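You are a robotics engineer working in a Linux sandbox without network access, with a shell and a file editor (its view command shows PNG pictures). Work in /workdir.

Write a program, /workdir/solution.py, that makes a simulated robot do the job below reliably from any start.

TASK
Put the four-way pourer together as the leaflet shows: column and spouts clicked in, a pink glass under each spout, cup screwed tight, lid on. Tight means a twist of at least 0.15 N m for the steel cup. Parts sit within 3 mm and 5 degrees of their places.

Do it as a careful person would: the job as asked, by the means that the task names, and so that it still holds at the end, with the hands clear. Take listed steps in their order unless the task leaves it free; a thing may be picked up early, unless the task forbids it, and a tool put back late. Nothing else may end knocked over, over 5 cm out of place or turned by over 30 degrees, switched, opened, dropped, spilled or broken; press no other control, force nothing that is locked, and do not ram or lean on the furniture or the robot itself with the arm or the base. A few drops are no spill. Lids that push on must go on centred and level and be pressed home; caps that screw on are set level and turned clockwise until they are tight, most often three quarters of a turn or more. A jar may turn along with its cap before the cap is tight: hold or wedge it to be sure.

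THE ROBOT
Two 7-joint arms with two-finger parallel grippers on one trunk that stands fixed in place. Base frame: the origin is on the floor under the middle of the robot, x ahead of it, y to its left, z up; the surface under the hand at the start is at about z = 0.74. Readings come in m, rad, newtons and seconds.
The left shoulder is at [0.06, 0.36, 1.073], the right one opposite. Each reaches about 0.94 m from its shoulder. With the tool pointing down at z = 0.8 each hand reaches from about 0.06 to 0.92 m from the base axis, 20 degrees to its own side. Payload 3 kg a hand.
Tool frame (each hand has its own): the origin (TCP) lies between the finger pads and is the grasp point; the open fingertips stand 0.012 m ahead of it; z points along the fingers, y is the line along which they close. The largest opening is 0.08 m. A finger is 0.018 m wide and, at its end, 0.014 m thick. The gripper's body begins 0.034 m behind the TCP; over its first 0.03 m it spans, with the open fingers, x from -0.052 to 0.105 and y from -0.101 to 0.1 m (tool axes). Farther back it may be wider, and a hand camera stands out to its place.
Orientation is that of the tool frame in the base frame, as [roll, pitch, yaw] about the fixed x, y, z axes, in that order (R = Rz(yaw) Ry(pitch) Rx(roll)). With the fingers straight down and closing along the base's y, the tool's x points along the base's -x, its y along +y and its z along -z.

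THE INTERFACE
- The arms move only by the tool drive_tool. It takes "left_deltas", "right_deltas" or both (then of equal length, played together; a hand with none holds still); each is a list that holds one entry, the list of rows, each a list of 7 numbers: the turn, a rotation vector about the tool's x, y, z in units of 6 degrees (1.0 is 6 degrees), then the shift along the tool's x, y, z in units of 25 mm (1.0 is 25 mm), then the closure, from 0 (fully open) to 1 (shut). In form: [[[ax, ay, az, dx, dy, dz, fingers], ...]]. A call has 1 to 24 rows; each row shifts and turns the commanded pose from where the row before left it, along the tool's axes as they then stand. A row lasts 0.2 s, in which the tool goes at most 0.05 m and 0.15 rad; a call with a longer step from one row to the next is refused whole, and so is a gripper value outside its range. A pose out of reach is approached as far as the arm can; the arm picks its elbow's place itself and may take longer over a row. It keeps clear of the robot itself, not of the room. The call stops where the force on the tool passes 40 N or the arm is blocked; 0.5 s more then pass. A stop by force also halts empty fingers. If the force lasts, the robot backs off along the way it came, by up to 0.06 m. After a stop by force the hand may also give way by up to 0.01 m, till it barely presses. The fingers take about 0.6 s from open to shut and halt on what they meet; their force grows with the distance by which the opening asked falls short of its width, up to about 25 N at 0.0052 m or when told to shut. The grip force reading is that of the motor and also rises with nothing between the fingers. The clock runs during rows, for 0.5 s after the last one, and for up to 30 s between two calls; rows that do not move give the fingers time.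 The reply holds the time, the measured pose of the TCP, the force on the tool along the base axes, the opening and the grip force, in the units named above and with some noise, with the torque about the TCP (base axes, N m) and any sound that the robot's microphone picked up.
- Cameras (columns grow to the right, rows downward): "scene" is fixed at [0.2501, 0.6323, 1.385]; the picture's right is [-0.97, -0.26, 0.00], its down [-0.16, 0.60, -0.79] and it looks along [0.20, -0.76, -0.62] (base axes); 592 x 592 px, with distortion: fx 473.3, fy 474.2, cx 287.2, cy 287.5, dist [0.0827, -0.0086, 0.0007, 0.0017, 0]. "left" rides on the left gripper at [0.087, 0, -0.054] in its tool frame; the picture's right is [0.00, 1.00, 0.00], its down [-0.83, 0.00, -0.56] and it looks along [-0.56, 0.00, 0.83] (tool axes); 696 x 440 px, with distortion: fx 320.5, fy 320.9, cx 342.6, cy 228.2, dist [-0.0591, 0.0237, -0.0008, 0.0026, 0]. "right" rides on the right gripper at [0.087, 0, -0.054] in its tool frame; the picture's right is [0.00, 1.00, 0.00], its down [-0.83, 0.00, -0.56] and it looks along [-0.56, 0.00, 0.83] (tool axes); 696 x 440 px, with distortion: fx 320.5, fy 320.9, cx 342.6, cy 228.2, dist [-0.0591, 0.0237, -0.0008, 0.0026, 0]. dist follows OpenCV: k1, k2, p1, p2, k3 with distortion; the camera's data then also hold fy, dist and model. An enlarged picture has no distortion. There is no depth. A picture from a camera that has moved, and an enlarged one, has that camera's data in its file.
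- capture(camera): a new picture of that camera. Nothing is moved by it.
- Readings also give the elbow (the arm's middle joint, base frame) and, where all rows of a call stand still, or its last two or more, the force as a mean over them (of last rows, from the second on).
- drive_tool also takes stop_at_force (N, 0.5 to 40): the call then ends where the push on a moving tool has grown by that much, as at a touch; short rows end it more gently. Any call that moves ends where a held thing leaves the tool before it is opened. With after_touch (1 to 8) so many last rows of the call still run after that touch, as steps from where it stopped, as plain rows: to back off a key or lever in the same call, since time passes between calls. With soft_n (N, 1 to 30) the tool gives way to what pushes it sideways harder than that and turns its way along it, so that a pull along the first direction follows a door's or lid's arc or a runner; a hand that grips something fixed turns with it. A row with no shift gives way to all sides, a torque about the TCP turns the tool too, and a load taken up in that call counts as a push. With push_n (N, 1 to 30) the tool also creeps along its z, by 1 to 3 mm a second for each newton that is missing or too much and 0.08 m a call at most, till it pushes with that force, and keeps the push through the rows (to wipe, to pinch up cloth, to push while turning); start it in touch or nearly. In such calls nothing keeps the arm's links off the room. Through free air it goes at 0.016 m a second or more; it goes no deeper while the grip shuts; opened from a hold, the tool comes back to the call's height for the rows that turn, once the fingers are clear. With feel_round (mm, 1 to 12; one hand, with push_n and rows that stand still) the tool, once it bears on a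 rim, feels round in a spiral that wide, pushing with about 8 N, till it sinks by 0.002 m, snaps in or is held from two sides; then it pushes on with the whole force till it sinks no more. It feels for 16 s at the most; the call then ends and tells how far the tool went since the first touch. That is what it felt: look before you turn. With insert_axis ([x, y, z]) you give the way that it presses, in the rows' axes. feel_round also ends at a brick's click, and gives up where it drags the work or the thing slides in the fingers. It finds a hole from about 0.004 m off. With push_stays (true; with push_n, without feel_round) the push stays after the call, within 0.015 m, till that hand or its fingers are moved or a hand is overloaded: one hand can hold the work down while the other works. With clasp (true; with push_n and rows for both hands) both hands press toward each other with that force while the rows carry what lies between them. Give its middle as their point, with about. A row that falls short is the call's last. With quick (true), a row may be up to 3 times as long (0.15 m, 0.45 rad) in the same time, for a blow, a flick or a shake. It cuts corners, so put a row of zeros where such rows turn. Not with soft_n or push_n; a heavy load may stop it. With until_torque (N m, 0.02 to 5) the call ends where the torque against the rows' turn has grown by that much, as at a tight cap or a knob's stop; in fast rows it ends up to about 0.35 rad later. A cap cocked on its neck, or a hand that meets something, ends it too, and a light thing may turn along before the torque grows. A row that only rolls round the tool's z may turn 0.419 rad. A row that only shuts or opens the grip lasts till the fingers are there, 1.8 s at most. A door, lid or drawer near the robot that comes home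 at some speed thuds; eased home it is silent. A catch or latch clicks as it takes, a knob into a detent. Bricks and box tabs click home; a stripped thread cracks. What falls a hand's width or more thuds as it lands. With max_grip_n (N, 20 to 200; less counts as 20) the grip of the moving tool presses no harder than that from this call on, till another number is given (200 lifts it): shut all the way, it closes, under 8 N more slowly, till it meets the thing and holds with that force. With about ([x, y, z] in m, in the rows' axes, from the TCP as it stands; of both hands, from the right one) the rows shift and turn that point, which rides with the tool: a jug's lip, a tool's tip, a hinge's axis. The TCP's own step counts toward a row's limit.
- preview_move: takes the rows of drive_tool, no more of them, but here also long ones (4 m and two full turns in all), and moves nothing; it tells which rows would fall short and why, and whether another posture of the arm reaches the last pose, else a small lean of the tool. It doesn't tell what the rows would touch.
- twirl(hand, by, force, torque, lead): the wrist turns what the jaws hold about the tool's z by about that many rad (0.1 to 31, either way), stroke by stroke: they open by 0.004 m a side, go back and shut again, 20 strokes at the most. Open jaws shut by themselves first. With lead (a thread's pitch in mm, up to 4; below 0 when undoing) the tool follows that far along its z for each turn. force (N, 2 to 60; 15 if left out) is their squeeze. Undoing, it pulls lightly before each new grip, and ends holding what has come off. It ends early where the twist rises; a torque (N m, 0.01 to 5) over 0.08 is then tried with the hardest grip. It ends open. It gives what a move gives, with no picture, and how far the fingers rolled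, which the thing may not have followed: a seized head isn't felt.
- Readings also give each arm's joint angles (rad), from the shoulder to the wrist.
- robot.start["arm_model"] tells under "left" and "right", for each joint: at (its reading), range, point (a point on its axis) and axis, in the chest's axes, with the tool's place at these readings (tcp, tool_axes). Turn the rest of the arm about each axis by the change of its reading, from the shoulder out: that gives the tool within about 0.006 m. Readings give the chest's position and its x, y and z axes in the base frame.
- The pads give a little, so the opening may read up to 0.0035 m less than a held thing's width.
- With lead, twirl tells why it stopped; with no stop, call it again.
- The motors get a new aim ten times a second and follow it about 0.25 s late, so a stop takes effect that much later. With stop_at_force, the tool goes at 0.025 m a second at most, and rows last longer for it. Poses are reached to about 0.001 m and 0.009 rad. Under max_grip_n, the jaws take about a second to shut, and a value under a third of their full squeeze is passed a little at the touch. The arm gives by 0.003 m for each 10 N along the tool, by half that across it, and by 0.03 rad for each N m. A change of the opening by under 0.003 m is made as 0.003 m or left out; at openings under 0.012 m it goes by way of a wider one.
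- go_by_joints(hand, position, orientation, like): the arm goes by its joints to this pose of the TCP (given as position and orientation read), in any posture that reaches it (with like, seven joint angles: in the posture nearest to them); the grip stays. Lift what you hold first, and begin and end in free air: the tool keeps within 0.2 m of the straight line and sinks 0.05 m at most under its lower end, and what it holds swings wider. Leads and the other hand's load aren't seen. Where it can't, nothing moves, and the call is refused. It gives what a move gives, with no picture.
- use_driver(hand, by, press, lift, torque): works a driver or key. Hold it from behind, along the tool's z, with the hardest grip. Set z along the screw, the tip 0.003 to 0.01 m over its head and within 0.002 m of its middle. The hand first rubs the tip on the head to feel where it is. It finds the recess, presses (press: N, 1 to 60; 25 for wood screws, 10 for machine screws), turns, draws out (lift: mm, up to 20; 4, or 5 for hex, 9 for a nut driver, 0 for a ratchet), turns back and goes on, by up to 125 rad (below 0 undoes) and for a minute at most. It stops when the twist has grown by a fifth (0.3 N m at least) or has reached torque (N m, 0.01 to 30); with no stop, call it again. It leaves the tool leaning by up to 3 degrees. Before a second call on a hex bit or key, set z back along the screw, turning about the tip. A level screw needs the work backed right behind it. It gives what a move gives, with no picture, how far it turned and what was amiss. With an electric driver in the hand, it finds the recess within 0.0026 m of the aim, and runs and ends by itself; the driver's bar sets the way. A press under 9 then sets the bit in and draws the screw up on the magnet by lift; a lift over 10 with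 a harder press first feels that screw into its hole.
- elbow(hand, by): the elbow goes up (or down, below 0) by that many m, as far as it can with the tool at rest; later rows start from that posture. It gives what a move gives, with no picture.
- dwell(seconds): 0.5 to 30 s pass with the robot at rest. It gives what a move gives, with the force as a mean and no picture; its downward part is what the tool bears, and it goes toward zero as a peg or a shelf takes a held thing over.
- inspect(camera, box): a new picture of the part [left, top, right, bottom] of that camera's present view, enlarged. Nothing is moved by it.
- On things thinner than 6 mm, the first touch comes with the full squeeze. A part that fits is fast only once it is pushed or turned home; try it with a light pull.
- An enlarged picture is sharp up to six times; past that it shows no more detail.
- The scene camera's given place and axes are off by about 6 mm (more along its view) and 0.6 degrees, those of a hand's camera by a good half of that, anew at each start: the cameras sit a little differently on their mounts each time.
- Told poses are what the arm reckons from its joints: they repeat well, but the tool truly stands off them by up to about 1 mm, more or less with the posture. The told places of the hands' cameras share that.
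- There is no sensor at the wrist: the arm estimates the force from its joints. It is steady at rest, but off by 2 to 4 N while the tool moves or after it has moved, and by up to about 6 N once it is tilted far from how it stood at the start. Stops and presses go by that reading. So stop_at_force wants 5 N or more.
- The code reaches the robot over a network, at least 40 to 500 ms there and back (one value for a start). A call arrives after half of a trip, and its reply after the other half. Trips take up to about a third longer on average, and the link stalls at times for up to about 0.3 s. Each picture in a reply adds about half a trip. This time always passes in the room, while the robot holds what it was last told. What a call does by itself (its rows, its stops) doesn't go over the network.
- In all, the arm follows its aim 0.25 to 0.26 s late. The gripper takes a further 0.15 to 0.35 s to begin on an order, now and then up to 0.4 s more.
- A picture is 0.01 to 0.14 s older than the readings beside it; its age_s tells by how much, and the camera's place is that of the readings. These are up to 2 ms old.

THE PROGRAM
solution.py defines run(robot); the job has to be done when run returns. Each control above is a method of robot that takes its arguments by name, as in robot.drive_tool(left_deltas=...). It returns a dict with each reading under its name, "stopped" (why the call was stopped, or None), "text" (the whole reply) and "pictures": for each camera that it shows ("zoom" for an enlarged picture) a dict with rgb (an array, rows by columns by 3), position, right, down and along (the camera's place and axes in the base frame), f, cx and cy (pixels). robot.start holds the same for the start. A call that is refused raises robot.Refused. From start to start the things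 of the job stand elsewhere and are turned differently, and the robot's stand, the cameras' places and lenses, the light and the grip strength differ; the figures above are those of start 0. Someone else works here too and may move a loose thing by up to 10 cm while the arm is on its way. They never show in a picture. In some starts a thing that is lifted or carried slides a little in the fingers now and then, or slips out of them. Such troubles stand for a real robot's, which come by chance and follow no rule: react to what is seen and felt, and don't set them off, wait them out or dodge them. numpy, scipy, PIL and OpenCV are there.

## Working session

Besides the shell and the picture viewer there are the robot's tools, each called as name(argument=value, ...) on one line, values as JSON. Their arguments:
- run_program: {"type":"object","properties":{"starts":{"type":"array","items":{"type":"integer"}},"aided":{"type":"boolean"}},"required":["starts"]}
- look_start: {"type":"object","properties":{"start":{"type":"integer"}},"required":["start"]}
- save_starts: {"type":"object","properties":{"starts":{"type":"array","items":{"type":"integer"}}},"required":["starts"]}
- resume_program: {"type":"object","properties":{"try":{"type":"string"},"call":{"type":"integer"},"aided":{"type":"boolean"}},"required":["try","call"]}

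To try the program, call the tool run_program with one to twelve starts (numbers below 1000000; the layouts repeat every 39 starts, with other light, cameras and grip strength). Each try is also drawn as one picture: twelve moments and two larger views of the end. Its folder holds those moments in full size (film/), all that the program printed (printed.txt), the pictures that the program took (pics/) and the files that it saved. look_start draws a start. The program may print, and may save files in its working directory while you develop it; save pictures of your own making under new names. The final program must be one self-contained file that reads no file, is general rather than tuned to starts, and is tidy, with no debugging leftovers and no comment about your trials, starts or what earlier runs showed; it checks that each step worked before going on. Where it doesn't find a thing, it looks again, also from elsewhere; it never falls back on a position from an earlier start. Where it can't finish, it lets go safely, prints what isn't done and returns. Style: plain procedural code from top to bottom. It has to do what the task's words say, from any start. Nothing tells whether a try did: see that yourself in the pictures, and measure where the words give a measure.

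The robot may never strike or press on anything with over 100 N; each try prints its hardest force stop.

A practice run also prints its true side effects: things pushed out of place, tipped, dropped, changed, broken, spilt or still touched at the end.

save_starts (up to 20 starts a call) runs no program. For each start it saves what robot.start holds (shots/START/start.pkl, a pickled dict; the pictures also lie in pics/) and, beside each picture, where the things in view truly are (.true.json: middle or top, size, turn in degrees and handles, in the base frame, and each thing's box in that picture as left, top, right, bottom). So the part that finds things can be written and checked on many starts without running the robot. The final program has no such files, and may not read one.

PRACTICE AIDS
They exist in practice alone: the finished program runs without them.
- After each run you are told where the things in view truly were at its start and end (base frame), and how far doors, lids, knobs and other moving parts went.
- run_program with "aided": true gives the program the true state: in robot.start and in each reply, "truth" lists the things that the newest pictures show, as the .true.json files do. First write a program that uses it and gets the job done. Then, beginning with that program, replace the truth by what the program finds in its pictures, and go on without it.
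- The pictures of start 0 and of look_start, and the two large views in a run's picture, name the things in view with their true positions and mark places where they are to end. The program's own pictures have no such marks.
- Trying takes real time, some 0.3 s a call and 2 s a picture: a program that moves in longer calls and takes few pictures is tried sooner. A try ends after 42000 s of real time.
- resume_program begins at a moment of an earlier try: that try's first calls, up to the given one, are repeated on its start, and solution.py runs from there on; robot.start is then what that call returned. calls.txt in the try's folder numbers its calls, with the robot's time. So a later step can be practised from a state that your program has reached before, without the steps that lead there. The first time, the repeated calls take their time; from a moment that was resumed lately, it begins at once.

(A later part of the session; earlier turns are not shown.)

```bash
cd /workdir/dev; cat src/30_arms.py src/35_moves.py
```

```text
# ---------------------------------------------------------------- reach and clearance

def arm_chain(job, hand, joints):
    """Tool poses, joint points and joint axes for an array of postures."""
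    model = job["robot"].start["arm_model"][hand]
    axes_now = np.tile(np.transpose(job["robot"].start["chest axes"]), (len(joints), 1, 1))
    origin = np.array(job["robot"].start["chest position"])
    points, axes = np.empty((2, len(joints), 7, 3))
    for j, (axis, point) in enumerate(zip(unit(np.array(model["axis"])), np.array(model["point"]))):
        points[:, j], axes[:, j] = axes_now @ point + origin, axes_now @ axis
        skew, angle = np.cross(np.eye(3), axis), (joints[:, j] - model["at"][j])[:, None, None]
        axes_now = axes_now @ (np.eye(3) + np.sin(angle) * skew + (1 - np.cos(angle)) * (skew @ skew))
        origin = points[:, j] - axes_now @ point
    tools = np.tile(np.eye(4), (len(joints), 1, 1))
    tools[:, :3, :3] = axes_now @ np.transpose(model["tool_axes"])
    tools[:, :3, 3] = axes_now @ np.array(model["tcp"]) + origin
    return tools, points, axes


def solve_arm(job, hand, targets, joints=None):
    """Postures for an array of tool poses, and how far (rad) each keeps from the joints' ends.

    From given joints the arm moves as little as it can, as it does in rows; else it keeps its elbow up.
    """
    low, high = np.transpose(job["robot"].start["arm_model"][hand]["range"])
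    low = np.maximum(low, LEAST_BEND)
    pull = np.zeros(7)
    if joints is None:
        pull = np.array([0.3, 0.03, 0.3, 0.03, 0.06, 0.02, 0.02])
        joints = np.tile(REST_POSTURE, (len(targets), 1))
        _, points, axes = arm_chain(job, hand, joints[:1])
        out = targets[:, :3, 3] - 0.2 * targets[:, :3, 2] - points[0, 0]
        bearing = np.arctan2(out[:, 1], out[:, 0])
        roll = axes[0, 6, 2] * (np.arctan2(-targets[:, 0, 1], targets[:, 1, 1]) - bearing)
        joints[:, 0] = axes[0, 0, 2] * bearing
        joints[:, 6] += (roll - joints[:, 6] + np.pi) % (2 * np.pi) - np.pi
    for round_ in range(30 if pull.any() else 10):
        tools, points, axes = arm_chain(job, hand, joints)
        swing = Rotation.from_matrix(targets[:, :3, :3] @ tools[:, :3, :3].swapaxes(1, 2)).as_rotvec()
        error = np.c_[targets[:, :3, 3] - tools[:, :3, 3], 0.3 * swing][..., None]
        rates = np.concatenate([np.cross(axes, tools[:, None, :3, 3] - points), 0.3 * axes], axis=2)
        drift = pull * (REST_POSTURE - joints) + 0.5 * (pull > 0) * (np.clip(joints, low + 0.3, high - 0.3) - joints)
        drift = drift[..., None] * (round_ < 26)
        step = (rates @ np.linalg.solve(rates.swapaxes(1, 2) @ rates + 1e-4 * np.eye(6),
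                                        error - rates.swapaxes(1, 2) @ drift) + drift)[..., 0]
        joints = np.clip(joints + step / np.maximum(1, np.abs(step).max(axis=1, keepdims=True) / 0.3), low, high)
    spare = np.minimum(joints - low, high - joints).min(axis=1)
    return joints, np.where(np.abs(error).max(axis=(1, 2)) < 1 * MM, spare, -1.0)


def hand_balls(width):
    """Balls (x, y, z, radius) that cover the hand at an opening (m), in the tool frame."""
    half = width / MM / 2
    balls = [(x, side * (half + y), z, 4) for side in (-1, 1) for x in (-5, 5) for y in (4, 10.5) for z in (8, 0)]
    balls += [(x, side * (half + y), z, 6) for side in (-1, 1) for x in (-5, 5)
              for y, z in ((12, -9), (17, -18), (21, -27))]
    balls += [(x, y, -45, 11) for x in (-11, 11) for y in np.linspace(-92, 92, 15)]
    balls += [(0, y, z, radius) for y in np.linspace(-80, 80, 7) for z, radius in ((-65, 26), (-92, 30))]
    balls += [(-42, y, z, 13) for y in (-8, 8) for z in (-68, -86)]
    balls += [(92, 0, -74, 23), (65, 0, -88, 12), (45, 0, -96, 12), (-42, 42, -135, 30), (-42, -42, -135, 30)]
    balls += [(0, 0, z, 48) for z in (-140, -175, -210, -245)]
    return MM * np.array(balls)


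def place_balls(tools, balls):
    centres = balls[:, :3] @ tools[:, :3, :3].swapaxes(1, 2) + tools[:, None, :3, 3]
    return np.dstack([centres, np.broadcast_to(balls[:, 3], centres.shape[:2])])


def arm_balls(job, hand, joints):
    """Balls that cover elbow, forearm and wrist in an array of postures."""
    _, points, axes = arm_chain(job, hand, joints)
    elbow, wrist = points[:, 3], points[:, 5]
    back = axes[:, 4] * np.sign(((elbow - wrist) * axes[:, 4]).sum(axis=1, keepdims=True))
    inward = axes[:, 5] * (1 if hand == "right" else -1)
    balls = [(elbow + 0.05 * axes[:, 3], 0.065), (elbow - 0.05 * axes[:, 3], 0.065), (wrist, 0.06),
             (wrist + 0.075 * inward, 0.06), (wrist + 0.1 * back + 0.08 * inward, 0.045),
             (wrist + 0.2 * back + 0.02 * inward, 0.065), (wrist + 0.3 * back, 0.065)]
    return np.stack([np.c_[centre, np.full(len(joints), radius)] for centre, radius in balls], axis=1)


def clearance(balls, things):
    """For each set of balls, its least distance from the things, up to ROOMY."""
    least = np.full(balls.shape[:-1], ROOMY)
    for thing in things:
        form = SHAPES[thing["kind"]]
        near = norm(balls[..., :3] - apply(thing["pose"], form["middle"]), axis=-1) \
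            < form["radius"] + balls[..., 3] + ROOMY
        local, radii = apply(inv(thing["pose"]), balls[near][:, :3]), balls[near][:, 3]
        for solid in form["solids"]:
            out = np.maximum(solid["low"] - local, local - solid["high"])
            if "radii" in solid:
                girth = np.interp(local[:, 2], [solid["low"][2], solid["high"][2]], solid["radii"])
                out = np.c_[norm(local[:, :2], axis=1) - girth, out[:, 2]]
            gap = norm(np.maximum(out, 0), axis=1) + np.minimum(out.max(axis=1), 0) - radii
            least[near] = np.minimum(least[near], gap - BERTH.get(thing["kind"], 0))
    return least.min(axis=-1)


def other_hand(hand):
    return "left" if hand == "right" else "right"


def joints_of(job, hand):
    return np.array(job["reading"][hand + "_joint angles"])


def obstacles(job, *left_out):
    return [thing for thing in job["things"] if not thing["hand"] and all(thing is not t for t in left_out)]


def arm_clearance(job, hand, joints, balls, things, other_waits=False):
    """For each posture, the room round the arm and the balls that ride on its tool."""
    other = other_hand(hand)
    resting = job["waiting"][other] if other_waits else joints_of(job, other)[None]
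    theirs = np.r_[arm_balls(job, other, resting)[0],
                   place_balls(arm_chain(job, other, resting)[0], hand_balls(0.0)[::-3])[0]]
    arm = arm_balls(job, hand, joints) + [0, 0, 0, 10 * MM]
    ours = np.concatenate([place_balls(arm_chain(job, hand, joints)[0], balls), arm], axis=1)
    large = ours[:, ours[0, :, 3] > 20 * MM, None]
    between = norm(large[..., :3] - theirs[:, :3], axis=-1) - large[..., 3] - theirs[:, 3]
    return np.minimum(clearance(ours, things), between.min(axis=(1, 2)) - 30 * MM)


def riding_balls(job, hand):
    """Balls that cover the hand as it is now, with what it holds."""
    balls = [hand_balls(job["reading"][hand + "_width"])]
    for thing in job["things"]:
        if thing["hand"] == hand:
            points = outline(SHAPES[thing["kind"]], np.ones(3))[0][::5]
            balls.append(np.c_[apply(thing["in_hand"], points), np.full(len(points), 5 * MM)])
    return np.vstack(balls)


def rate_poses(job, hand, tools, width, things, room, rise=0.0):
    """A cost for each tool pose; infinite where the arm can't get there from above with that much room."""
    costs = np.full(len(tools), np.inf)
    balls = hand_balls(width)
    lifts = [shift(z=z) for z in np.unique(rise * np.array([0, 0.2, 0.5, 1]))]
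    free = np.min([clearance(place_balls(lift @ tools, balls), things) for lift in lifts], axis=0)
    able = np.flatnonzero(free >= room)
    if len(able):
        above, spare_above = solve_arm(job, hand, lifts[-1] @ tools[able])
        joints, spare = solve_arm(job, hand, tools[able], above)
        spare = np.minimum(spare, spare_above)
        free = np.min([free[able]] + [arm_clearance(job, hand, q, balls, things, True) for q in (joints, above)], axis=0)
        cost = 8 * MM / np.maximum(free, MM) + 0.15 / np.maximum(spare, 0.01) \
            + 0.1 * (joints[:, [0, 2, 4]] ** 2).sum(axis=1) + 0.05 * np.abs(joints[:, 6] - joints_of(job, hand)[6])
        costs[able] = np.where((spare > 0.06) & (free >= room), cost, np.inf)
    return costs


# ---------------------------------------------------------------- moving

def tool_pose(job, hand):
    reading = job["reading"]
    return frame(reading[hand + "_position"], Rotation.from_euler("xyz", reading[hand + "_orientation"]).as_matrix())


def held_by(job, hand):
    return next((thing for thing in job["things"] if thing["hand"] == hand), None)


def take_reading(job, hand, reply):
    """Keep a reply's readings, carry a held thing along, and notice if it has gone."""
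    job["reading"] = reply
    job["aim"][hand] = tool_pose(job, hand)
    thing = held_by(job, hand)
    if thing:
        thing["pose"] = tool_pose(job, hand) @ thing["in_hand"]
        if reply[hand + "_width"] < 4 * MM:
            thing.update(hand=None, lost=True)
            raise RuntimeError("the %s slipped out of the fingers" % thing["kind"])
    return reply


def play(job, hand, rows, **options):
    rows = [[float(value) for value in row] + [job["closure"][hand]] for row in rows]
    return take_reading(job, hand, job["robot"].drive_tool(**{hand + "_deltas": [rows]}, **options))


def drive(job, hand, target, stride=35 * MM, touch=None):
    """Go straight to a pose. With touch (N) the move may end early on something: then True is returned."""
    start = job["aim"][hand]
    whole = step_between(start, target)
    count = max(1, int(np.ceil(max(norm(whole[3:]) / stride, norm(whole[:3]) / 0.12))))
    poses = [nudged(start, whole * i / count) for i in range(count)]
    rows = [np.r_[np.degrees(whole[:3] @ pose[:3, :3]) / 6, whole[3:] @ pose[:3, :3] / 0.025] / count for pose in poses]
    for first in range(0, count, 24):
        reply = play(job, hand, rows[first:first + 24], **({"stop_at_force": touch} if touch else {}))
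        if reply["stopped"] and touch:
            return True
        if reply["stopped"]:
            raise RuntimeError("the %s arm was stopped: %s" % (hand, reply["stopped"]))
    short = step_between(tool_pose(job, hand), target)
    if norm(short[3:]) > 6 * MM or norm(short[:3]) > 0.05:
        raise RuntimeError("the %s arm fell short of its aim" % hand)
    job["aim"][hand] = target
    return False


def set_fingers(job, hand, width):
    """Drive the fingers to an opening (m) and return the one that they reach."""
    aim = job["aim"][hand]
    job["closure"][hand] = float(np.clip(1 - width / FULL_OPENING, 0, 1))
    reply = play(job, hand, [np.zeros(6)])
    if not reply["stopped"]:
        job["aim"][hand] = aim
    return reply[hand + "_width"]


def swing(job, hand, target, joints):
    orientation = Rotation.from_matrix(target[:3, :3]).as_euler("xyz")
    reply = take_reading(job, hand, job["robot"].go_by_joints(
        hand=hand, position=target[:3, 3].tolist(), orientation=orientation.tolist(), like=joints.tolist()))
    if reply["stopped"]:
        raise RuntimeError("the %s arm was stopped: %s" % (hand, reply["stopped"]))


def routes(job, hand, target):
    """Clear ways to a pose, best first: how far to rise, then the pose over the target and its posture."""
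    lifts = np.array([shift(z=z) for z in np.arange(0, 0.29, 0.04)])
    balls, things = riding_balls(job, hand), obstacles(job)
    ups, up_spare = solve_arm(job, hand, lifts @ job["aim"][hand], np.tile(joints_of(job, hand), (len(lifts), 1)))
    final = solve_arm(job, hand, target[None])[0]
    downs, down_spare = solve_arm(job, hand, lifts @ target, np.tile(final, (len(lifts), 1)))
    up_room, down_room = [arm_clearance(job, hand, joints, balls, things) for joints in (ups, downs)]
    up_good = np.logical_and.accumulate((up_spare >= 0) & (up_room >= min(up_room[0], 4 * MM) - 2 * MM))
    down_good = np.logical_and.accumulate((down_spare > 0.02) & (down_room >= min(down_room[0], 4 * MM) - 2 * MM))
    found = []
    for up in np.flatnonzero(up_good & (up_room > 8 * MM)):
        for down in np.flatnonzero(down_good & (down_room > 8 * MM)):
            if not found or up + down <= min(found)[0] + 2:
                room = arm_clearance(job, hand, np.linspace(ups[up], downs[down], 25), balls, things).min()
                if room > 8 * MM:
                    found.append((up + down + 0.3 * (ROOMY - room) / MM, up, down))
    return [(lifts[up], lifts[down] @ target, downs[down]) for _, up, down in sorted(found)]


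def travel(job, hand, target, detour=True):
    """Bring the tool to a pose through free air: up, across by the joints, and down."""
    if norm(step_between(job["aim"][hand], target)) < 3 * MM:
        return
    for lift, over, joints in routes(job, hand, target)[:1]:
        if lift[2, 3] > 0:
            drive(job, hand, lift @ job["aim"][hand])
        try:
            swing(job, hand, over, joints)
        except job["robot"].Refused as refusal:
            log("refused", refusal)
            break
        if over[2, 3] > target[2, 3] + MM:
            drive(job, hand, target)
        return
    if not detour:
        raise RuntimeError("the %s arm finds no clear way" % hand)
    log("detour")
    halfway = (joints_of(job, hand) + solve_arm(job, hand, target[None])[0][0]) / 2
    posture = solve_arm(job, hand, CROSSING[hand][None])[0]
    posture[0, 6] = halfway[6]
    travel(job, hand, arm_chain(job, hand, posture)[0][0], detour=False)
    travel(job, hand, target, detour=False)


def call_up(job, hand):
    """Make room for a hand: the other one goes to its waiting place."""
    travel(job, other_hand(hand), WAITING[other_hand(hand)])
```

```bash
cd /workdir/dev; cat src/40_edges.py src/45_look.py
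```

```text
# ---------------------------------------------------------------- fitting shapes to pictures

def make_view(picture, camera, screens=()):
    """A picture with its camera's pose, its edge tensor and the things that stand before the lens."""
    tone = cv2.GaussianBlur(np.sqrt(np.asarray(picture["rgb"], np.float32) + 4), (0, 0), 0.9)
    grey = tone.mean(axis=2, keepdims=True)
    tone = grey + 2 * cv2.GaussianBlur(tone - grey, (0, 0), 1.0)
    across = cv2.Scharr(tone, cv2.CV_32F, 1, 0, scale=1 / 32)
    down = cv2.Scharr(tone, cv2.CV_32F, 0, 1, scale=1 / 32)
    tensor = np.dstack([(across * across + down * down).mean(axis=2),
                        (across * across - down * down).mean(axis=2),
                        (2 * across * down).mean(axis=2)])
    return {"rgb": np.asarray(picture["rgb"]), "tensor": tensor, "camera": camera, "screens": list(screens),
            "faint": 6 * float(np.median(tensor[..., 0])) + 0.03 ** 2,
            "focal": np.array([picture["f"], picture.get("fy", picture["f"])]),
            "centre": np.array([picture["cx"], picture["cy"]]) - PIXEL_MIDDLE,
            "lens": np.array(picture.get("dist", np.zeros(5)), float)}


def project(view, points):
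    """Pixels and depths of base-frame points, and whether they fall in the picture."""
    local = apply(inv(view["camera"]), points)
    depth = np.maximum(local[..., 2], 1e-3)
    x, y = local[..., 0] / depth, local[..., 1] / depth
    k1, k2, p1, p2, k3 = view["lens"]
    r2 = np.minimum(x * x + y * y, 3.0)
    gain = 1 + r2 * (k1 + r2 * (k2 + r2 * k3))
    bent = np.stack([x * gain + 2 * p1 * x * y + p2 * (r2 + 2 * x * x),
                     y * gain + 2 * p2 * x * y + p1 * (r2 + 2 * y * y)], axis=-1)
    pixels = bent * view["focal"] + view["centre"]
    size = np.array(view["rgb"].shape[1::-1])
    shown = (pixels > 2).all(axis=-1) & (pixels < size - 3).all(axis=-1) & (r2 < 3.0) & (depth > 0.01)
    return pixels, depth, shown


def sample(image, pixels):
    """The image at a two-dimensional array of pixels."""
    return cv2.remap(image, pixels.astype(np.float32), None, cv2.INTER_LINEAR)


def hidden_by(form, pose, points, eye, grow):
    """Which points the solids, grown by so much, hide from the eye."""
    back = inv(pose)
    start = apply(back, points)
    ray = apply(back, eye) - start + 1e-12
    hidden = np.zeros(len(points), bool)
    if norm(np.cross(form["middle"] - start, unit(ray)), axis=1).min(initial=9) > form["radius"] + grow:
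        return hidden
    for solid in form["solids"]:
        cuts = np.array([solid["low"] - grow - start, solid["high"] + grow - start]) / ray
        enter = np.maximum(cuts.min(axis=0).max(axis=1), 0)
        leave = np.minimum(cuts.max(axis=0).min(axis=1), 1)
        hit = enter < leave
        if "radii" in solid and hit.any():
            slope = np.diff(solid["radii"])[0] / (solid["high"][2] - solid["low"][2])
            radius = solid["radii"][0] + grow + slope * (start[:, 2] - solid["low"][2])
            a = (ray[:, :2] ** 2).sum(axis=1) - (slope * ray[:, 2]) ** 2
            b = (ray[:, :2] * start[:, :2]).sum(axis=1) - radius * slope * ray[:, 2]
            c = (start[:, :2] ** 2).sum(axis=1) - radius ** 2
            at = np.array([enter, leave, np.clip(-b / (a + 1e-15), enter, leave)])
            hit &= (a * at * at + 2 * b * at + c).min(axis=0) < 0
        hidden |= hit
    return hidden


def outline(form, eye):
    """The wires' samples together with the flanks of the round solids, as seen from the eye."""
    points, ways = [form["points"]], [form["ways"]]
    for solid in form["solids"]:
        if "radii" not in solid:
            continue
        bottom, top = solid["low"][2], solid["high"][2]
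        at_eye = solid["radii"][0] + np.diff(solid["radii"])[0] * (eye[2] - bottom) / (top - bottom)
        if abs(at_eye) >= norm(eye[:2]):
            continue
        count = max(1, int((top - bottom) / form["spacing"]))
        for side in (-1, 1):
            angle = np.arctan2(eye[1], eye[0]) + side * np.arccos(at_eye / norm(eye[:2]))
            ends = np.c_[np.outer(solid["radii"], [np.cos(angle), np.sin(angle)]), [bottom, top]]
            points.append(ends[0] + np.outer((np.arange(count) + 0.5) / count, ends[1] - ends[0]))
            ways.append(np.tile(unit(ends[1] - ends[0]), (count, 1)))
    return np.vstack(points), np.vstack(ways)


def edge_profiles(form, pose, view, reach, screens):
    """The picture's edge strength across each visible edge sample, out to reach (m) on both sides."""
    eye = view["camera"][:3, 3]
    points, ways = outline(form, apply(inv(pose), eye))
    points, ways = apply(pose, points), ways @ pose[:3, :3].T
    keep = project(view, points)[2] & (norm(np.cross(ways, unit(points - eye)), axis=1) > 0.3)
    points, ways = points[keep], ways[keep]
    keep = np.ones(len(points), bool) if form["clear"] else ~hidden_by(form, pose, points, eye, -0.2 * MM)
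    for other, place in list(screens) + view["screens"]:
        if not other["clear"]:
            keep &= ~hidden_by(other, place, points + 4 * MM * unit(eye - points), eye, 0.8 * MM)
    points, ways = points[keep], ways[keep]
    if len(points) < 6:
        return None
    pixels, depth, _ = project(view, points)
    along = unit(project(view, points + 1e-4 * ways)[0] - pixels)
    normal = along[:, ::-1] * [-1, 1]
    pull = np.stack([((project(view, points + 1e-4 * axis)[0] - pixels) * normal).sum(axis=1) / 1e-4
                     for axis in np.eye(3)], axis=1)
    scale = view["focal"][0] / np.median(depth)
    half = int(np.ceil(reach * scale)) + 2
    offsets = np.arange(-half, half + 0.1, 0.5)
    track = pixels[:, None] + offsets[:, None] * normal[:, None]
    stride = np.clip(0.3 * form["spacing"] * scale, 0.7, 2.0)
    tensor = np.mean([sample(view["tensor"], track + k * stride * along[:, None]) for k in (-1, 0, 1)], axis=0)
    double = np.c_[normal[:, 0] ** 2 - normal[:, 1] ** 2, 2 * normal[:, 0] * normal[:, 1]]
    aligned = (tensor[..., 1:] * double[:, None]).sum(axis=2)
    strength = gaussian_filter1d(np.sqrt(np.maximum(tensor[..., 0] + aligned, 0) / 2), 1.0, axis=1)
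    credit = np.maximum(aligned, 0) / (tensor[..., 0] + view["faint"])
    before, here, after = strength[:, :-2], strength[:, 1:-1], strength[:, 2:]
    is_peak = (here > before) & (here >= after)
    between = np.where(is_peak, 0.25 * (before - after) / np.minimum(before - 2 * here + after, -1e-9), 0)
    return {"slopes": np.c_[np.cross(points - pose[:3, 3], pull), pull], "scale": scale, "half": half,
            "peak_at": offsets[1:-1] + between, "credit": credit[:, 1:-1] * is_peak,
            "strength": here * is_peak, "pixels": pixels, "normal": normal}


def best_jump(profiles, freedom, reach):
    """The step, within reach and the freedom given, that lays most samples on edges."""
    slopes = np.vstack([p["slopes"] / p["scale"] for p in profiles]) @ freedom
    span = np.minimum(2.5, 0.8 * reach / (np.abs(slopes).max(axis=0) + 1e-9))
    trials = np.random.default_rng(0).uniform(-1, 1, (900, len(span))) * span
    trials[:300] *= np.linspace(0, 1, 300)[:, None]
    total = np.zeros(len(trials))
    for p in profiles:
        width = max(1.0, 0.12 * reach * p["scale"])
        smooth = gaussian_filter1d(maximum_filter1d(p["credit"], 2 * int(1.5 * width) + 1, axis=1), 1.5 * width, axis=1)
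        smooth = np.pad(smooth, ((0, 0), (1, 1)))
        index = np.clip(np.rint(2 * (trials @ (p["slopes"] @ freedom).T + p["half"])), 0, 4 * p["half"])
        total += smooth[np.arange(len(smooth)), index.astype(int)].sum(axis=1)
    return freedom @ trials[np.argmax(total / len(slopes) - 0.004 * (trials ** 2).sum(axis=1))]


def matches(profile, step, tolerance):
    """For each sample after the step: how far off its likeliest edge is (pixels), and its weight."""
    miss = profile["peak_at"] - (profile["slopes"] @ step)[:, None]
    weight = profile["credit"] * np.exp(-0.5 * (miss / max(0.8, tolerance * profile["scale"])) ** 2)
    rows, best = np.arange(len(miss)), (weight * np.sqrt(profile["strength"])).argmax(axis=1)
    return miss[rows, best], weight[rows, best]


def fit(form, guess, views, freedom, reach, screens=(), tolerance=0.2 * MM):
    """Lay a shape on the edges in the views. The columns of freedom are the likely steps from the guess.

    Returns the pose and the share of its visible edges that the pictures bear out.
    """
    pose, share = guess, 0.0
    undo = np.linalg.pinv(freedom)
    while True:
        last = reach <= 4 * tolerance
        profiles = [edge_profiles(form, pose, view, reach, screens) for view in views]
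        profiles = [p for p in profiles if p]
        if not profiles:
            return pose, 0.0
        step = np.zeros(6) if reach < 1.5 * MM or last else best_jump(profiles, freedom, reach)
        so_far = undo @ step_between(guess, pose)
        slack = max(tolerance, 0.15 * reach)
        for _ in range(5):
            stiffness, drive, weights = np.eye(len(so_far)), -so_far - undo @ step, []
            for p in profiles:
                miss, weight = matches(p, step, slack)
                weights.append(weight)
                slopes = p["slopes"] @ freedom
                weighed = slopes.T * weight / (3 * max(0.8, slack * p["scale"]) ** 2)
                stiffness += weighed @ slopes
                drive += weighed @ miss
            step = step + freedom @ np.linalg.solve(stiffness, drive)
            share = float(np.concatenate(weights).mean())
        pose = nudged(pose, step)
        if last:
            return pose, share
        reach *= 0.45


def leeway(turns, shifts, pose=None):
    """Likely steps for fit(): turns (degrees) and shifts (mm) along the axes of a pose or of the base."""
    sizes = np.r_[np.radians(turns), MM * np.array(shifts)]
    axes = np.eye(3) if pose is None else pose[:3, :3]
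    return (np.kron(np.eye(2), axes) * sizes)[:, sizes > 0]


# ---------------------------------------------------------------- looking

def look(job, hand, focus=None):
    """A picture from a hand's camera: the whole view, or enlarged to hold the focus points."""
    tool = tool_pose(job, hand)
    camera = tool @ job["mount"][hand]
    if focus is None:
        picture = job["robot"].capture(camera=hand)["pictures"][hand]
    else:
        whole = dict(job["optics"][hand], camera=camera)
        size = np.array(whole["rgb"].shape[1::-1])
        pixels = np.clip(project(whole, focus)[0], 0, size)
        extent = size * np.clip((np.ptp(pixels, axis=0) / size).max(), 0.25, 0.8)
        corner = np.clip((pixels.min(axis=0) + pixels.max(axis=0) - extent) / 2, 0, size - extent)
        window = [int(value) for value in np.r_[corner, corner + extent]]
        picture = job["robot"].inspect(camera=hand, box=window)["pictures"]["zoom"]
    return make_view(picture, camera, [(finger_shape(job["reading"][hand + "_width"]), tool)])


def around(points, margin):
    """The points, each spread out by a margin: a focus for look()."""
    return (np.atleast_2d(points)[:, None] + margin * np.r_[np.eye(3), -np.eye(3)]).reshape(-1, 3)


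def points_of(thing):
    return apply(thing["pose"], outline(SHAPES[thing["kind"]], np.ones(3))[0])


def middle_of(thing):
    return apply(thing["pose"], SHAPES[thing["kind"]]["middle"])


def screens_for(job, thing):
    return [(SHAPES[other["kind"]], other["pose"]) for other in job["things"]
            if other is not thing and other["kind"] != "table" and not other["lost"]]


def viewing_pose(job, hand, point, distance, yaw, slant):
    """The tool pose whose camera looks at a point, so many degrees off straight down."""
    camera = shift(*point) @ turn("z", yaw) @ turn("y", -slant) @ DOWN @ turn("z", 90) @ shift(z=-distance)
    return camera @ inv(job["mount"][hand])


def calibrate(job, hand, thing):
    """Find how a hand's camera sits on its mount, from the way one thing looks from several sides."""
    call_up(job, hand)
    tools = np.array([viewing_pose(job, hand, middle_of(thing), 0.28, yaw, slant)
                      for yaw in range(0, 360, 15) for slant in (5, 25, 40)])
    tools = tools[rate_poses(job, hand, tools, FULL_OPENING, obstacles(job), 30 * MM) < 1.2]
    chosen = [0]
    while len(chosen) < 5:
        chosen.append(norm(tools[:, None, :3, :3] - tools[chosen, :3, :3], axis=(2, 3)).min(axis=1).argmax())
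    tools = tools[chosen]
    sightings = []
    for tool in tools[np.argsort(solve_arm(job, hand, tools)[0][:, 6])]:
        travel(job, hand, tool)
        view = look(job, hand, around(points_of(thing), 15 * MM))
        pose, share = fit(SHAPES[thing["kind"]], thing["pose"], [view], leeway((1, 1, 1.5), (7, 7, 5)), 20 * MM,
                          screens_for(job, thing))
        log("cal", st(thing["pose"], pose), share)
        if share > 0.45:
            sightings.append((view["camera"], inv(view["camera"]) @ pose))
    if len(sightings) < 4:
        raise RuntimeError("the %s camera can't be calibrated on the %s" % (hand, thing["kind"]))

    def misfit(steps):
        mount, pose = nudged(np.eye(4), steps[:6]), nudged(thing["pose"], steps[6:])
        errors = [step_between(pose, camera @ mount @ seen) for camera, seen in sightings] + [0.2 * steps[:6]]
        return (np.array(errors) * [0.15, 0.15, 0.2, 1, 1, 1] / MM).ravel()[:-3]

    result = least_squares(misfit, np.zeros(12), loss="soft_l1", f_scale=0.5)
    log("mount", hand, np.degrees(result.x[:3]), result.x[3:6] / MM, result.fun.std(), np.abs(result.fun).max())
    if np.abs(result.fun).max() > 2:
        raise RuntimeError("the views of the %s disagree" % thing["kind"])
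    job["mount"][hand] = job["mount"][hand] @ nudged(np.eye(4), result.x[:6])
    thing["pose"] = levelled(nudged(thing["pose"], result.x[6:]))


def levelled(pose):
    return shift(*pose[:3, 3]) @ turn("z", heading_of(pose[:3, 0]))
```

```bash
cd /workdir/dev; cat src/60_plan.py devhead.py exp1.py
```

```text
# ---------------------------------------------------------------- choosing grips

ROUND = ("glass", "cup", "spout", "lid")
GIRTH = {"column": 24 * MM, "glass": 44.5 * MM, "cross": 26 * MM, "cup": 56 * MM, "spout": 18 * MM, "lid": 15.5 * MM}


def grips_for(kind):
    """Tool poses in a part's frame, with the fingers closing along its y, and what each costs."""
    grips, costs = [], []
    for lean in range(-100, 101, 10):
        slanted = np.sign(lean) * (abs(lean) >= 30)
        spots = {"column": [(0, 80)], "glass": [(0, 54 - abs(lean) / 8)], "cup": [(0, 58 - abs(lean) / 10)],
                 "cross": [(x, 15.5 + abs(lean) / 20) for x in (-28, 28, -44, 44)],
                 "spout": [(6.5 * slanted, 35 - abs(lean) / 13)], "lid": [(0, 25.5 + abs(lean) / 20)]}[kind]
        if abs(lean) <= {"cross": 30, "lid": 40}.get(kind, 100):
            grips += [shift(x * MM, 0, z * MM) @ turn("y", lean) @ DOWN for x, z in spots]
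            costs += [abs(lean) / 40 + (x < -20) * 0.5 + (abs(x) > 40) * 1.0 for x, _ in spots]
    return np.array(grips), np.array(costs)


def alike(kind, pose):
    """The poses in which a part looks just the same and has its y level."""
    if tilt_of(pose) < 20:
        return np.array([pose @ turn("z", angle) for angle in range(0, 360, 15 if kind in ROUND else 90)])
    angle = heading_of(pose[2, :2])
    angle = angle if kind in ROUND else 90 * round(angle / 90)
    return np.array([pose @ turn("z", angle), pose @ turn("z", angle + 180)])


def in_plain_sight(job, hand, tools, point, things):
    eyes = (tools @ job["mount"][hand])[:, :3, 3]
    hidden = np.zeros(len(eyes), bool)
    for thing in things:
        if thing["kind"] in ("cup", "column"):
            hidden |= hidden_by(SHAPES[thing["kind"]], thing["pose"], eyes, point, 6 * MM)
    return ~hidden


def best_holds(job, hand, thing, poses, grips, spread, room):
    """For each grip, the least cost of holding the thing in one of the poses, and that pose."""
    things = obstacles(job, thing)
    options = np.concatenate([alike(thing["kind"], pose) for pose in poses])
    tools = (options[None] @ grips[:, None]).reshape(-1, 4, 4)
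    costs = rate_poses(job, hand, tools, GIRTH[thing["kind"]] + spread, things, room, 60 * MM)
    costs = costs.reshape(len(grips), len(options))
    for i, option in enumerate(options):
        costs[:, i] += 3 * ~in_plain_sight(job, hand, option @ grips, option[:3, 3] + [0, 0, 20 * MM], things)
    return costs.min(axis=1), options[costs.argmin(axis=1)]


def plan_carry(job, thing, goals, start=None):
    """The best way to take the thing to one of the goals in a single grip, or None."""
    best = None
    for hand in HANDS:
        grips, costs = grips_for(thing["kind"])
        taking, poses = best_holds(job, hand, thing, [thing["pose"] if start is None else start], grips, 18 * MM, 2 * MM)
        able = np.isfinite(taking)
        if not able.any():
            continue
        raised = [shift(z=2 * MM) @ goal for goal in goals]
        totals = (costs + taking)[able] + best_holds(job, hand, thing, raised, grips[able], 10 * MM, 1 * MM)[0]
        i = totals.argmin()
        if totals[i] < (best["cost"] if best else np.inf):
            best = {"cost": totals[i], "hand": hand, "grip": grips[able][i], "pose": poses[able][i]}
    return best


import sys,time,pickle
np.set_printoptions(precision=2,suppress=True,linewidth=220)
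_LOG={}
def log(*a):
    if 'f' not in _LOG: _LOG['f']=open('log.txt','w',buffering=1)
    r=_LOG.get('robot')
    print('[%d %.0f]'%((r.n,r.t) if r else (0,0)),*[round(float(x),3) if isinstance(x,(float,np.floating)) else x for x in a],file=_LOG['f'])
def st(a,b):
    s=step_between(a,b); return np.r_[np.degrees(s[:3]),s[3:]*1000]
_KNOWN=('time','left_','right_','chest','left joints','right joints','taken')
class Rec:
    def __init__(s,robot):
        s._r=robot; s.start=robot.start; s.Refused=robot.Refused; s.n=0; s.t=0; s.truth=None; _LOG['robot']=s
        s.f=open('rec.pkl','wb'); s._put('start',{},robot.start)
    def _put(s,name,kw,r):
        r=dict(r); r['pictures']={k:{a:b for a,b in v.items() if a!='rgb'} for k,v in r.get('pictures',{}).items()}
        pickle.dump((name,kw,r),s.f); s.f.flush(); s.t=r.get('time',s.t); s.truth=r.get('truth',s.truth)
        x=[l for l in r['text'].split('\n') if not l.startswith(_KNOWN) and 'so far' not in l]
        if x: log('   >',name,' | '.join(x))
    def __getattr__(s,name):
        def f(**kw):
            s.n+=1
            r=getattr(s._r,name)(**kw); s._put(name,kw,r); return r
        return f
def true_things(s):
    sys.path.insert(0,'/workdir/dev'); from lay import truth
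    T=truth(s%39); out=[]
    add=lambda k,p,**kw: out.append(dict(kind=k,pose=p,hand=None,lost=False,seat=None,**kw))
    c=[t for t in T if t['name']=='square column'][0]['centre']
    add('table',shift(c[0]+.19,c[1]-.27,.74)); add('rack',shift(c[0]-.03,c[1],.74))
    L=[t for t in T if t['name']=='pourer leaflet'] or [dict(centre=[c[0]+.393,c[1]-.09],yaw=-90)]
    add('leaflet',shift(*L[0]['centre'][:2],.743)@turn('z',L[0]['yaw']+90)@shift(-.0965)@turn('y',-62))
    for t in T:
        k={'pourer foot':'foot','red cross piece':'cross','pink shot glass':'glass','red lid':'lid','square column':'column','spout':'spout','steel cup':'cup'}.get(t['name'])
        if k: add(k,shift(*t['centre'])@turn('z',t['yaw'])@turn('y',t['tilt'])@shift(z=-t['size'][2]/2))
    return out
def one(job,k): return [t for t in job['things'] if t['kind']==k][0]
def info(job,h,goal,th):
    r=job['reading']; log('     at',st(goal,th['pose']),'F',r[h+'_wrist_force'],'M',r[h+'_moment'],'w',r[h+'_width'],r[h+'_gripper_force'])
def pick(job,th,goals):
    plan=plan_carry(job,th,goals); h=plan['hand']; th['pose']=plan['pose']; k=th['kind']
    log('PICK',k,h,plan['cost'],'grip tilt',180-tilt_of(plan['grip']),'tool tilt',180-tilt_of(th['pose']@plan['grip']))
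    call_up(job,h); set_fingers(job,h,FULL_OPENING); travel(job,h,shift(z=.06)@th['pose']@plan['grip'])
    v=look(job,h,around(points_of(th),.015))
    p,s=fit(SHAPES[k],th['pose'],[v],leeway((0,0,4),(3,3,.5)),8*MM,screens_for(job,th)); log('  seen',st(th['pose'],p),s); th['pose']=p
    set_fingers(job,h,GIRTH[k]+.018); drive(job,h,shift(z=.03)@p@plan['grip']); drive(job,h,p@plan['grip'],touch=8)
    w=set_fingers(job,h,0); th['hand']=h; th['in_hand']=inv(tool_pose(job,h))@p; th['in_hand'][1,3]=0; info(job,h,p,th)
    drive(job,h,shift(z=.05)@job['aim'][h]); info(job,h,p,th); return h
def hover(job,h,th,base,seats,up):
    c,poses=best_holds(job,h,th,[shift(z=.002)@base['pose']@s for s in seats],inv(th['in_hand'])[None],.01,.0005)
    seat=inv(base['pose'])@shift(z=-.002)@poses[0]; k=th['kind']; log(' HOVER',c)
    travel(job,h,shift(z=up+.008)@base['pose']@seat@inv(th['in_hand']))
    vs=[look(job,h),look(job,h,np.r_[around(points_of(th),.005),around((base['pose']@seat)[:3,3],.03)])]
    p,s=fit(SHAPES[k],th['pose'],vs,leeway((.5,2,.5),(1,.3,1),tool_pose(job,h)),5*MM,screens_for(job,th))
    log('  inhand',st(th['in_hand'],inv(tool_pose(job,h))@p),s); th['pose']=p; th['in_hand']=inv(tool_pose(job,h))@p
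    p,s=fit(SHAPES[base['kind']],base['pose'],vs,leeway((.2,.2,1.5),(2,2,1)),6*MM,screens_for(job,base)); log('  base',st(base['pose'],p),s); base['pose']=p
    goal=p@seat; drive(job,h,shift(z=up+.003)@goal@inv(th['in_hand'])); info(job,h,goal,th)
    return goal
def push(job,h,th,goal,n,rows=8,**kw):
    play(job,h,[np.zeros(6)]*rows,push_n=n,insert_axis=(-tool_pose(job,h)[2,:3]).tolist(),**kw); info(job,h,goal,th)
def lower(job,h,th,goal):
    drive(job,h,shift(z=-.003)@goal@inv(th['in_hand']),stride=.002,touch=6); info(job,h,goal,th)
def release(job,h,th,goal):
    th['hand']=None; th['pose']=goal; set_fingers(job,h,GIRTH[th['kind']]+.01); drive(job,h,shift(z=.05)@job['aim'][h])
    v=look(job,h,around(points_of(th),.015)); p,s=fit(SHAPES[th['kind']],goal,[v],leeway((1,1,1),(2,2,2)),5*MM,screens_for(job,th))
    log('  after',st(goal,p),s,[(t['centre'],t['yaw'],t['tilt'],t['foot_top_z']) for t in job['robot'].truth or [] if norm(t['centre']-middle_of(th))<.015])
def run(robot):
    robot=Rec(robot)
    job=dict(robot=robot,reading=robot.start,things=true_things(3),closure={h:0. for h in HANDS},mount={h:CAMERA_MOUNT for h in HANDS},optics={h:make_view(robot.start['pictures'][h],None) for h in HANDS})
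    job['aim']={h:tool_pose(job,h) for h in HANDS}; job['waiting']={h:solve_arm(job,h,WAITING[h][None])[0] for h in HANDS}
    sp=[t for t in job['things'] if t['kind']=='spout']
    for t,a in zip(sp+[one(job,'cup')],(188,-35,240,0,32)):
        t['pose']=shift(*middle_of(t))@turn('z',a)@turn('y',tilt_of(t['pose']))@shift(*-SHAPES[t['kind']]['middle'])
    foot,rack,col,cross,cup,lid=[one(job,k) for k in('foot','rack','column','cross','cup','lid')]
    calibrate(job,'left',rack); calibrate(job,'right',foot)
    s=shift(z=.023); h=pick(job,col,[foot['pose']@s]); g=hover(job,h,col,foot,[s],.019); lower(job,h,col,g); push(job,h,col,g,28,feel_round=3); release(job,h,col,g)
    for gl,(x,y) in zip([t for t in job['things'] if t['kind']=='glass'],OUTLETS):
        s=shift(x*MM,y*MM,.016); h=pick(job,gl,[foot['pose']@s]); g=hover(job,h,gl,foot,[s],.006); lower(job,h,gl,g); release(job,h,gl,g)
    s=shift(z=.087); h=pick(job,cross,[col['pose']@s]); g=hover(job,h,cross,col,[s],.024); lower(job,h,cross,g); release(job,h,cross,g)
    spot=shift(.66,-.36,.74); h=pick(job,cup,[spot]); c,p=best_holds(job,h,cup,[spot],inv(cup['in_hand'])[None],.01,.001); g=p[0]
    travel(job,h,shift(z=.02)@g@inv(cup['in_hand'])); look(job,h); lower(job,h,cup,g); release(job,h,cup,g)
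    s=shift(z=.012); h=pick(job,cup,[cross['pose']@s]); g=hover(job,h,cup,cross,[s],.012); lower(job,h,cup,g)
    for i in range(2):
        take_reading(job,h,robot.twirl(hand=h,by=20,force=15,torque=0.22,lead=1.25)); info(job,h,g,cup); look(job,h); log([t for t in robot.truth if t['name'] in('steel cup','pourer foot','red cross piece')])
    release(job,h,cup,g)
    for t,(x,y) in zip(sp,OUTLETS):
        ss=[shift(a*MM,b*MM,.009) for a,b in RACK_HOLES]; h=pick(job,t,[rack['pose']@s for s in ss]); g=hover(job,h,t,rack,ss,.016); lower(job,h,t,shift(z=.004)@g); release(job,h,t,shift(z=-.002)@g)
        s=shift(x*MM,y*MM,-.0075); h=pick(job,t,[cross['pose']@s]); g=hover(job,h,t,cross,[s],.0195); lower(job,h,t,g); push(job,h,t,g,28,feel_round=3); release(job,h,t,g)
    s=shift(z=.062); h=pick(job,lid,[cup['pose']@s]); g=hover(job,h,lid,cup,[s],.008); lower(job,h,lid,g); push(job,h,lid,g,28,feel_round=3); release(job,h,lid,g)
```

```bash
cd /workdir/dev; cat tools.py lay.py t8.py mont.py; ls; ls ../runs
```

```text
import pickle,glob,json,os,re
from PIL import Image
for f in sorted(glob.glob('/workdir/dev/src/*.py')): exec(compile(open(f).read(),f,'exec'))
np.set_printoptions(precision=2,suppress=True,linewidth=200)
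def rundir(n): return glob.glob('/workdir/runs/%03d_*'%n)[0]
def load(n):
    d=rundir(n); f=open(d+'/rec.pkl','rb'); calls=[]
    while True:
        try: calls.append(pickle.load(f))
        except EOFError: break
    files=[x for x in sorted(glob.glob(d+'/pics/*.png'),key=lambda s:int(os.path.basename(s).split('_')[0])) if not os.path.basename(x).startswith('000')]
    out=[];last=None
    for name,kw,r in calls:
        if 'left_position' in r: last=r
        if name in('capture','inspect'):
            p=dict(list(r['pictures'].values())[0]); p['file']=files[len(out)]; p['rgb']=np.array(Image.open(p['file']).convert('RGB'))
            h=kw['camera']; p['hand']=h; p['told']=frame(p['position'],Rotation.from_matrix(np.c_[p['right'],p['down'],p['along']]).as_matrix())
            if h!='scene':
                p['tool']=frame(last[h+'_position'],Rotation.from_euler('xyz',last[h+'_orientation']).as_matrix()); p['width']=last[h+'_width']
            p['r']=last; out.append(p)
    return out,calls
def draw(view,items,up=1,gain=1.4,screens=(),crop=None):
    im=(255*(view['rgb']/255.)**(1/gain)).astype(np.uint8)
    im=cv2.resize(im,None,fx=up,fy=up,interpolation=cv2.INTER_CUBIC); allp=[]
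    for form,pose in items:
        p=edge_profiles(form,pose,view,1*MM,screens)
        if not p: continue
        m,w=matches(p,np.zeros(6),0.2*MM); allp.append(p['pixels'])
        for u,ww in zip(p['pixels'],w):
            cv2.circle(im,tuple(int(x) for x in np.rint(((u+.5)*up-.5)*16)),14,(0,255,0) if ww>0.4 else (255,0,255),-1,cv2.LINE_AA,4)
    if crop and allp:
        a=np.vstack(allp)*up; c=(a.max(0)+a.min(0))/2; s=max((a.max(0)-a.min(0)).max()*1.25,40)
        im=cv2.resize(cv2.getRectSubPix(im,(int(s),int(s)),tuple(map(float,c))),(crop,crop),interpolation=cv2.INTER_AREA)
    return im
def grid(ims,cols,out='/workdir/dev/m.png'):
    h=max(i.shape[0] for i in ims);w=max(i.shape[1] for i in ims)
    M=np.zeros((h*((len(ims)+cols-1)//cols),w*cols,3),np.uint8)
    for i,im in enumerate(ims): M[i//cols*h:i//cols*h+im.shape[0],i%cols*w:i%cols*w+im.shape[1]]=im
    Image.fromarray(M).save(out)
def st(a,b):
    s=step_between(a,b); return np.r_[np.degrees(s[:3]),s[3:]*1000]
NOM=frame((0.0865,0,-0.0538),np.c_[[0,1,0],unit(np.array([-0.8264,0,-0.5632])),unit(np.array([-0.5632,0,0.8264]))])
def bundle(build,x0,sig,tols=(1.0,0.6,0.35,0.2,0.15,0.15),verbose=True):
    """build(x)-> list of (form,pose,view); generic dims/poses fit"""
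    x=np.array(x0,float); sig=np.array(sig,float); x0=x.copy()
    for tol in tols:
        base=build(x); obs=[]
        for form,pose,view in base:
            p=edge_profiles(form,pose,view,3*tol*MM,())
            if not p: obs.append(None); continue
            m,w=matches(p,np.zeros(6),tol*MM)
            P=outline(form,apply(inv(pose),view['camera'][:3,3]))[0]; U=project(view,apply(pose,P))[0]
            idx=norm(p['pixels'][:,None]-U[None],axis=2).argmin(1)
            obs.append((idx,p['normal'],p['pixels'],m,w,len(P)))
        def res(items):
            o=[]
            for (form,pose,view),ob in zip(items,obs):
                if ob is None: continue
                P=outline(form,apply(inv(pose),view['camera'][:3,3]))[0]
                if len(P)!=ob[5]: return None
                o.append(((project(view,apply(pose,P[ob[0]]))[0]-ob[2])*ob[1]).sum(1))
            return np.concatenate(o)
        J=[]
        for i in range(len(x)):
            for e in (1e-3,-1e-3):
                y=x.copy(); y[i]+=e*sig[i]; r=res(build(y))
                if r is not None: break
            J.append(r/e if r is not None else 0*res(base))
        J=np.array(J).T; m=np.concatenate([o[3] for o in obs if o]); w=np.concatenate([o[4] for o in obs if o])
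        H=(J.T*w)@J+np.eye(len(x)); x=x+sig*np.linalg.solve(H,(J.T*w)@m-(x-x0)/sig)
    if verbose: print('share %.2f rms %.2f'%(w.mean(),np.sqrt((w*m*m).sum()/w.sum())))
    return x,sig*np.sqrt(np.diag(inv(H)))
def d6(v): return np.r_[np.radians(v[:3]),np.array(v[3:6])*MM]
import json,pickle,numpy as np
def truth(s):
    out=[]
    for c in ('scene','left','right'):
        for t in json.load(open(f'/workdir/shots/{s}/pics/000_{c}.true.json'))['things']:
            if not any(o['name']==t['name'] and np.allclose(o.get('centre',o.get('top')),t.get('centre',t.get('top'))) for o in out): out.append(t)
    return out
if __name__=='__main__':
  for s in range(39):
    d=pickle.load(open(f'shots/{s}/start.pkl','rb'))
    print('==',s,d['left_position'],d['right_position'],np.round(d['pictures']['scene']['position'],2), d['chest position'])
    T=truth(s)
    names=sorted(set(t['name'] for t in T))
    for n in names:
        L=[t for t in T if t['name']==n]
        print('  ',n,L[0]['size'],' | '.join('%.2f %.2f %.3f y%d t%d'%(*t['centre'],t['yaw'],t['tilt']) for t in L))
from tools import *
import time,types
d=pickle.load(open('../shots/3/start.pkl','rb'))
job={'robot':types.SimpleNamespace(start=d),'reading':d,'things':[dict(kind='table',pose=shift(.633,-.134,.74),hand=None)],'aim':{}}
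print(st(NOM,CAMERA_MOUNT))
for h in HANDS:
    job['aim'][h]=tool_pose(job,h)
    print(st(arm_chain(job,h,joints_of(job,h)[None])[0][0],tool_pose(job,h)), solve_arm(job,h,np.array([WAITING[h],CROSSING[h]])))
    for p in ([.45,0.05,.76],[.7,.25 if h=='left' else -.25,.76]):
        t=time.time()
        T=np.array([shift(*p)@turn('z',a)@turn('y',b)@DOWN for b in (-30,0,30,45) for a in range(0,360,20)])
        print(np.minimum(rate_poses(job,h,T,.04,job['things'],.003,.08),9).reshape(4,-1).round(1),time.time()-t)
    t=time.time();print(len(routes(job,h,T[20])),time.time()-t)
import sys,glob
from PIL import Image,ImageDraw
def mont(fs,cols,out='/workdir/dev/m.png',scale=1.0,gain=1.0):
    ims=[Image.open(f).convert('RGB') for f in fs]
    w=int(max(i.size[0] for i in ims)*scale);h=int(max(i.size[1] for i in ims)*scale)
    M=Image.new('RGB',(w*cols,h*((len(ims)+cols-1)//cols)))
    for i,(f,im) in enumerate(zip(fs,ims)):
        im=im.resize((int(im.size[0]*scale),int(im.size[1]*scale)),Image.LANCZOS)
        if gain!=1: im=im.point(lambda v:255*(v/255)**(1/gain))
        ImageDraw.Draw(im).text((3,3),f.split('/')[-1],fill=(255,255,0)); M.paste(im,(i%cols*w,i//cols*h))
    M.save(out)
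if __name__=='__main__':
    mont(sys.argv[4:],int(sys.argv[1]),scale=float(sys.argv[2]),gain=float(sys.argv[3]))
__pycache__
base0.py
base1.py
devhead.py
exp1.py
kin0.py
lay.py
lay2.py
m.png
mont.py
mount3_left.pkl
mount3_mid.pkl
mount3_told.pkl
mount3_tool.pkl
rec.py
src
t1.py
t2.py
t3.py
t4.py
t5.py
t6.py
t7.py
t8.py
tools.py
002_start1
004_start3
005_start3
006_start3
007_start3
008_start3
009_start3
```

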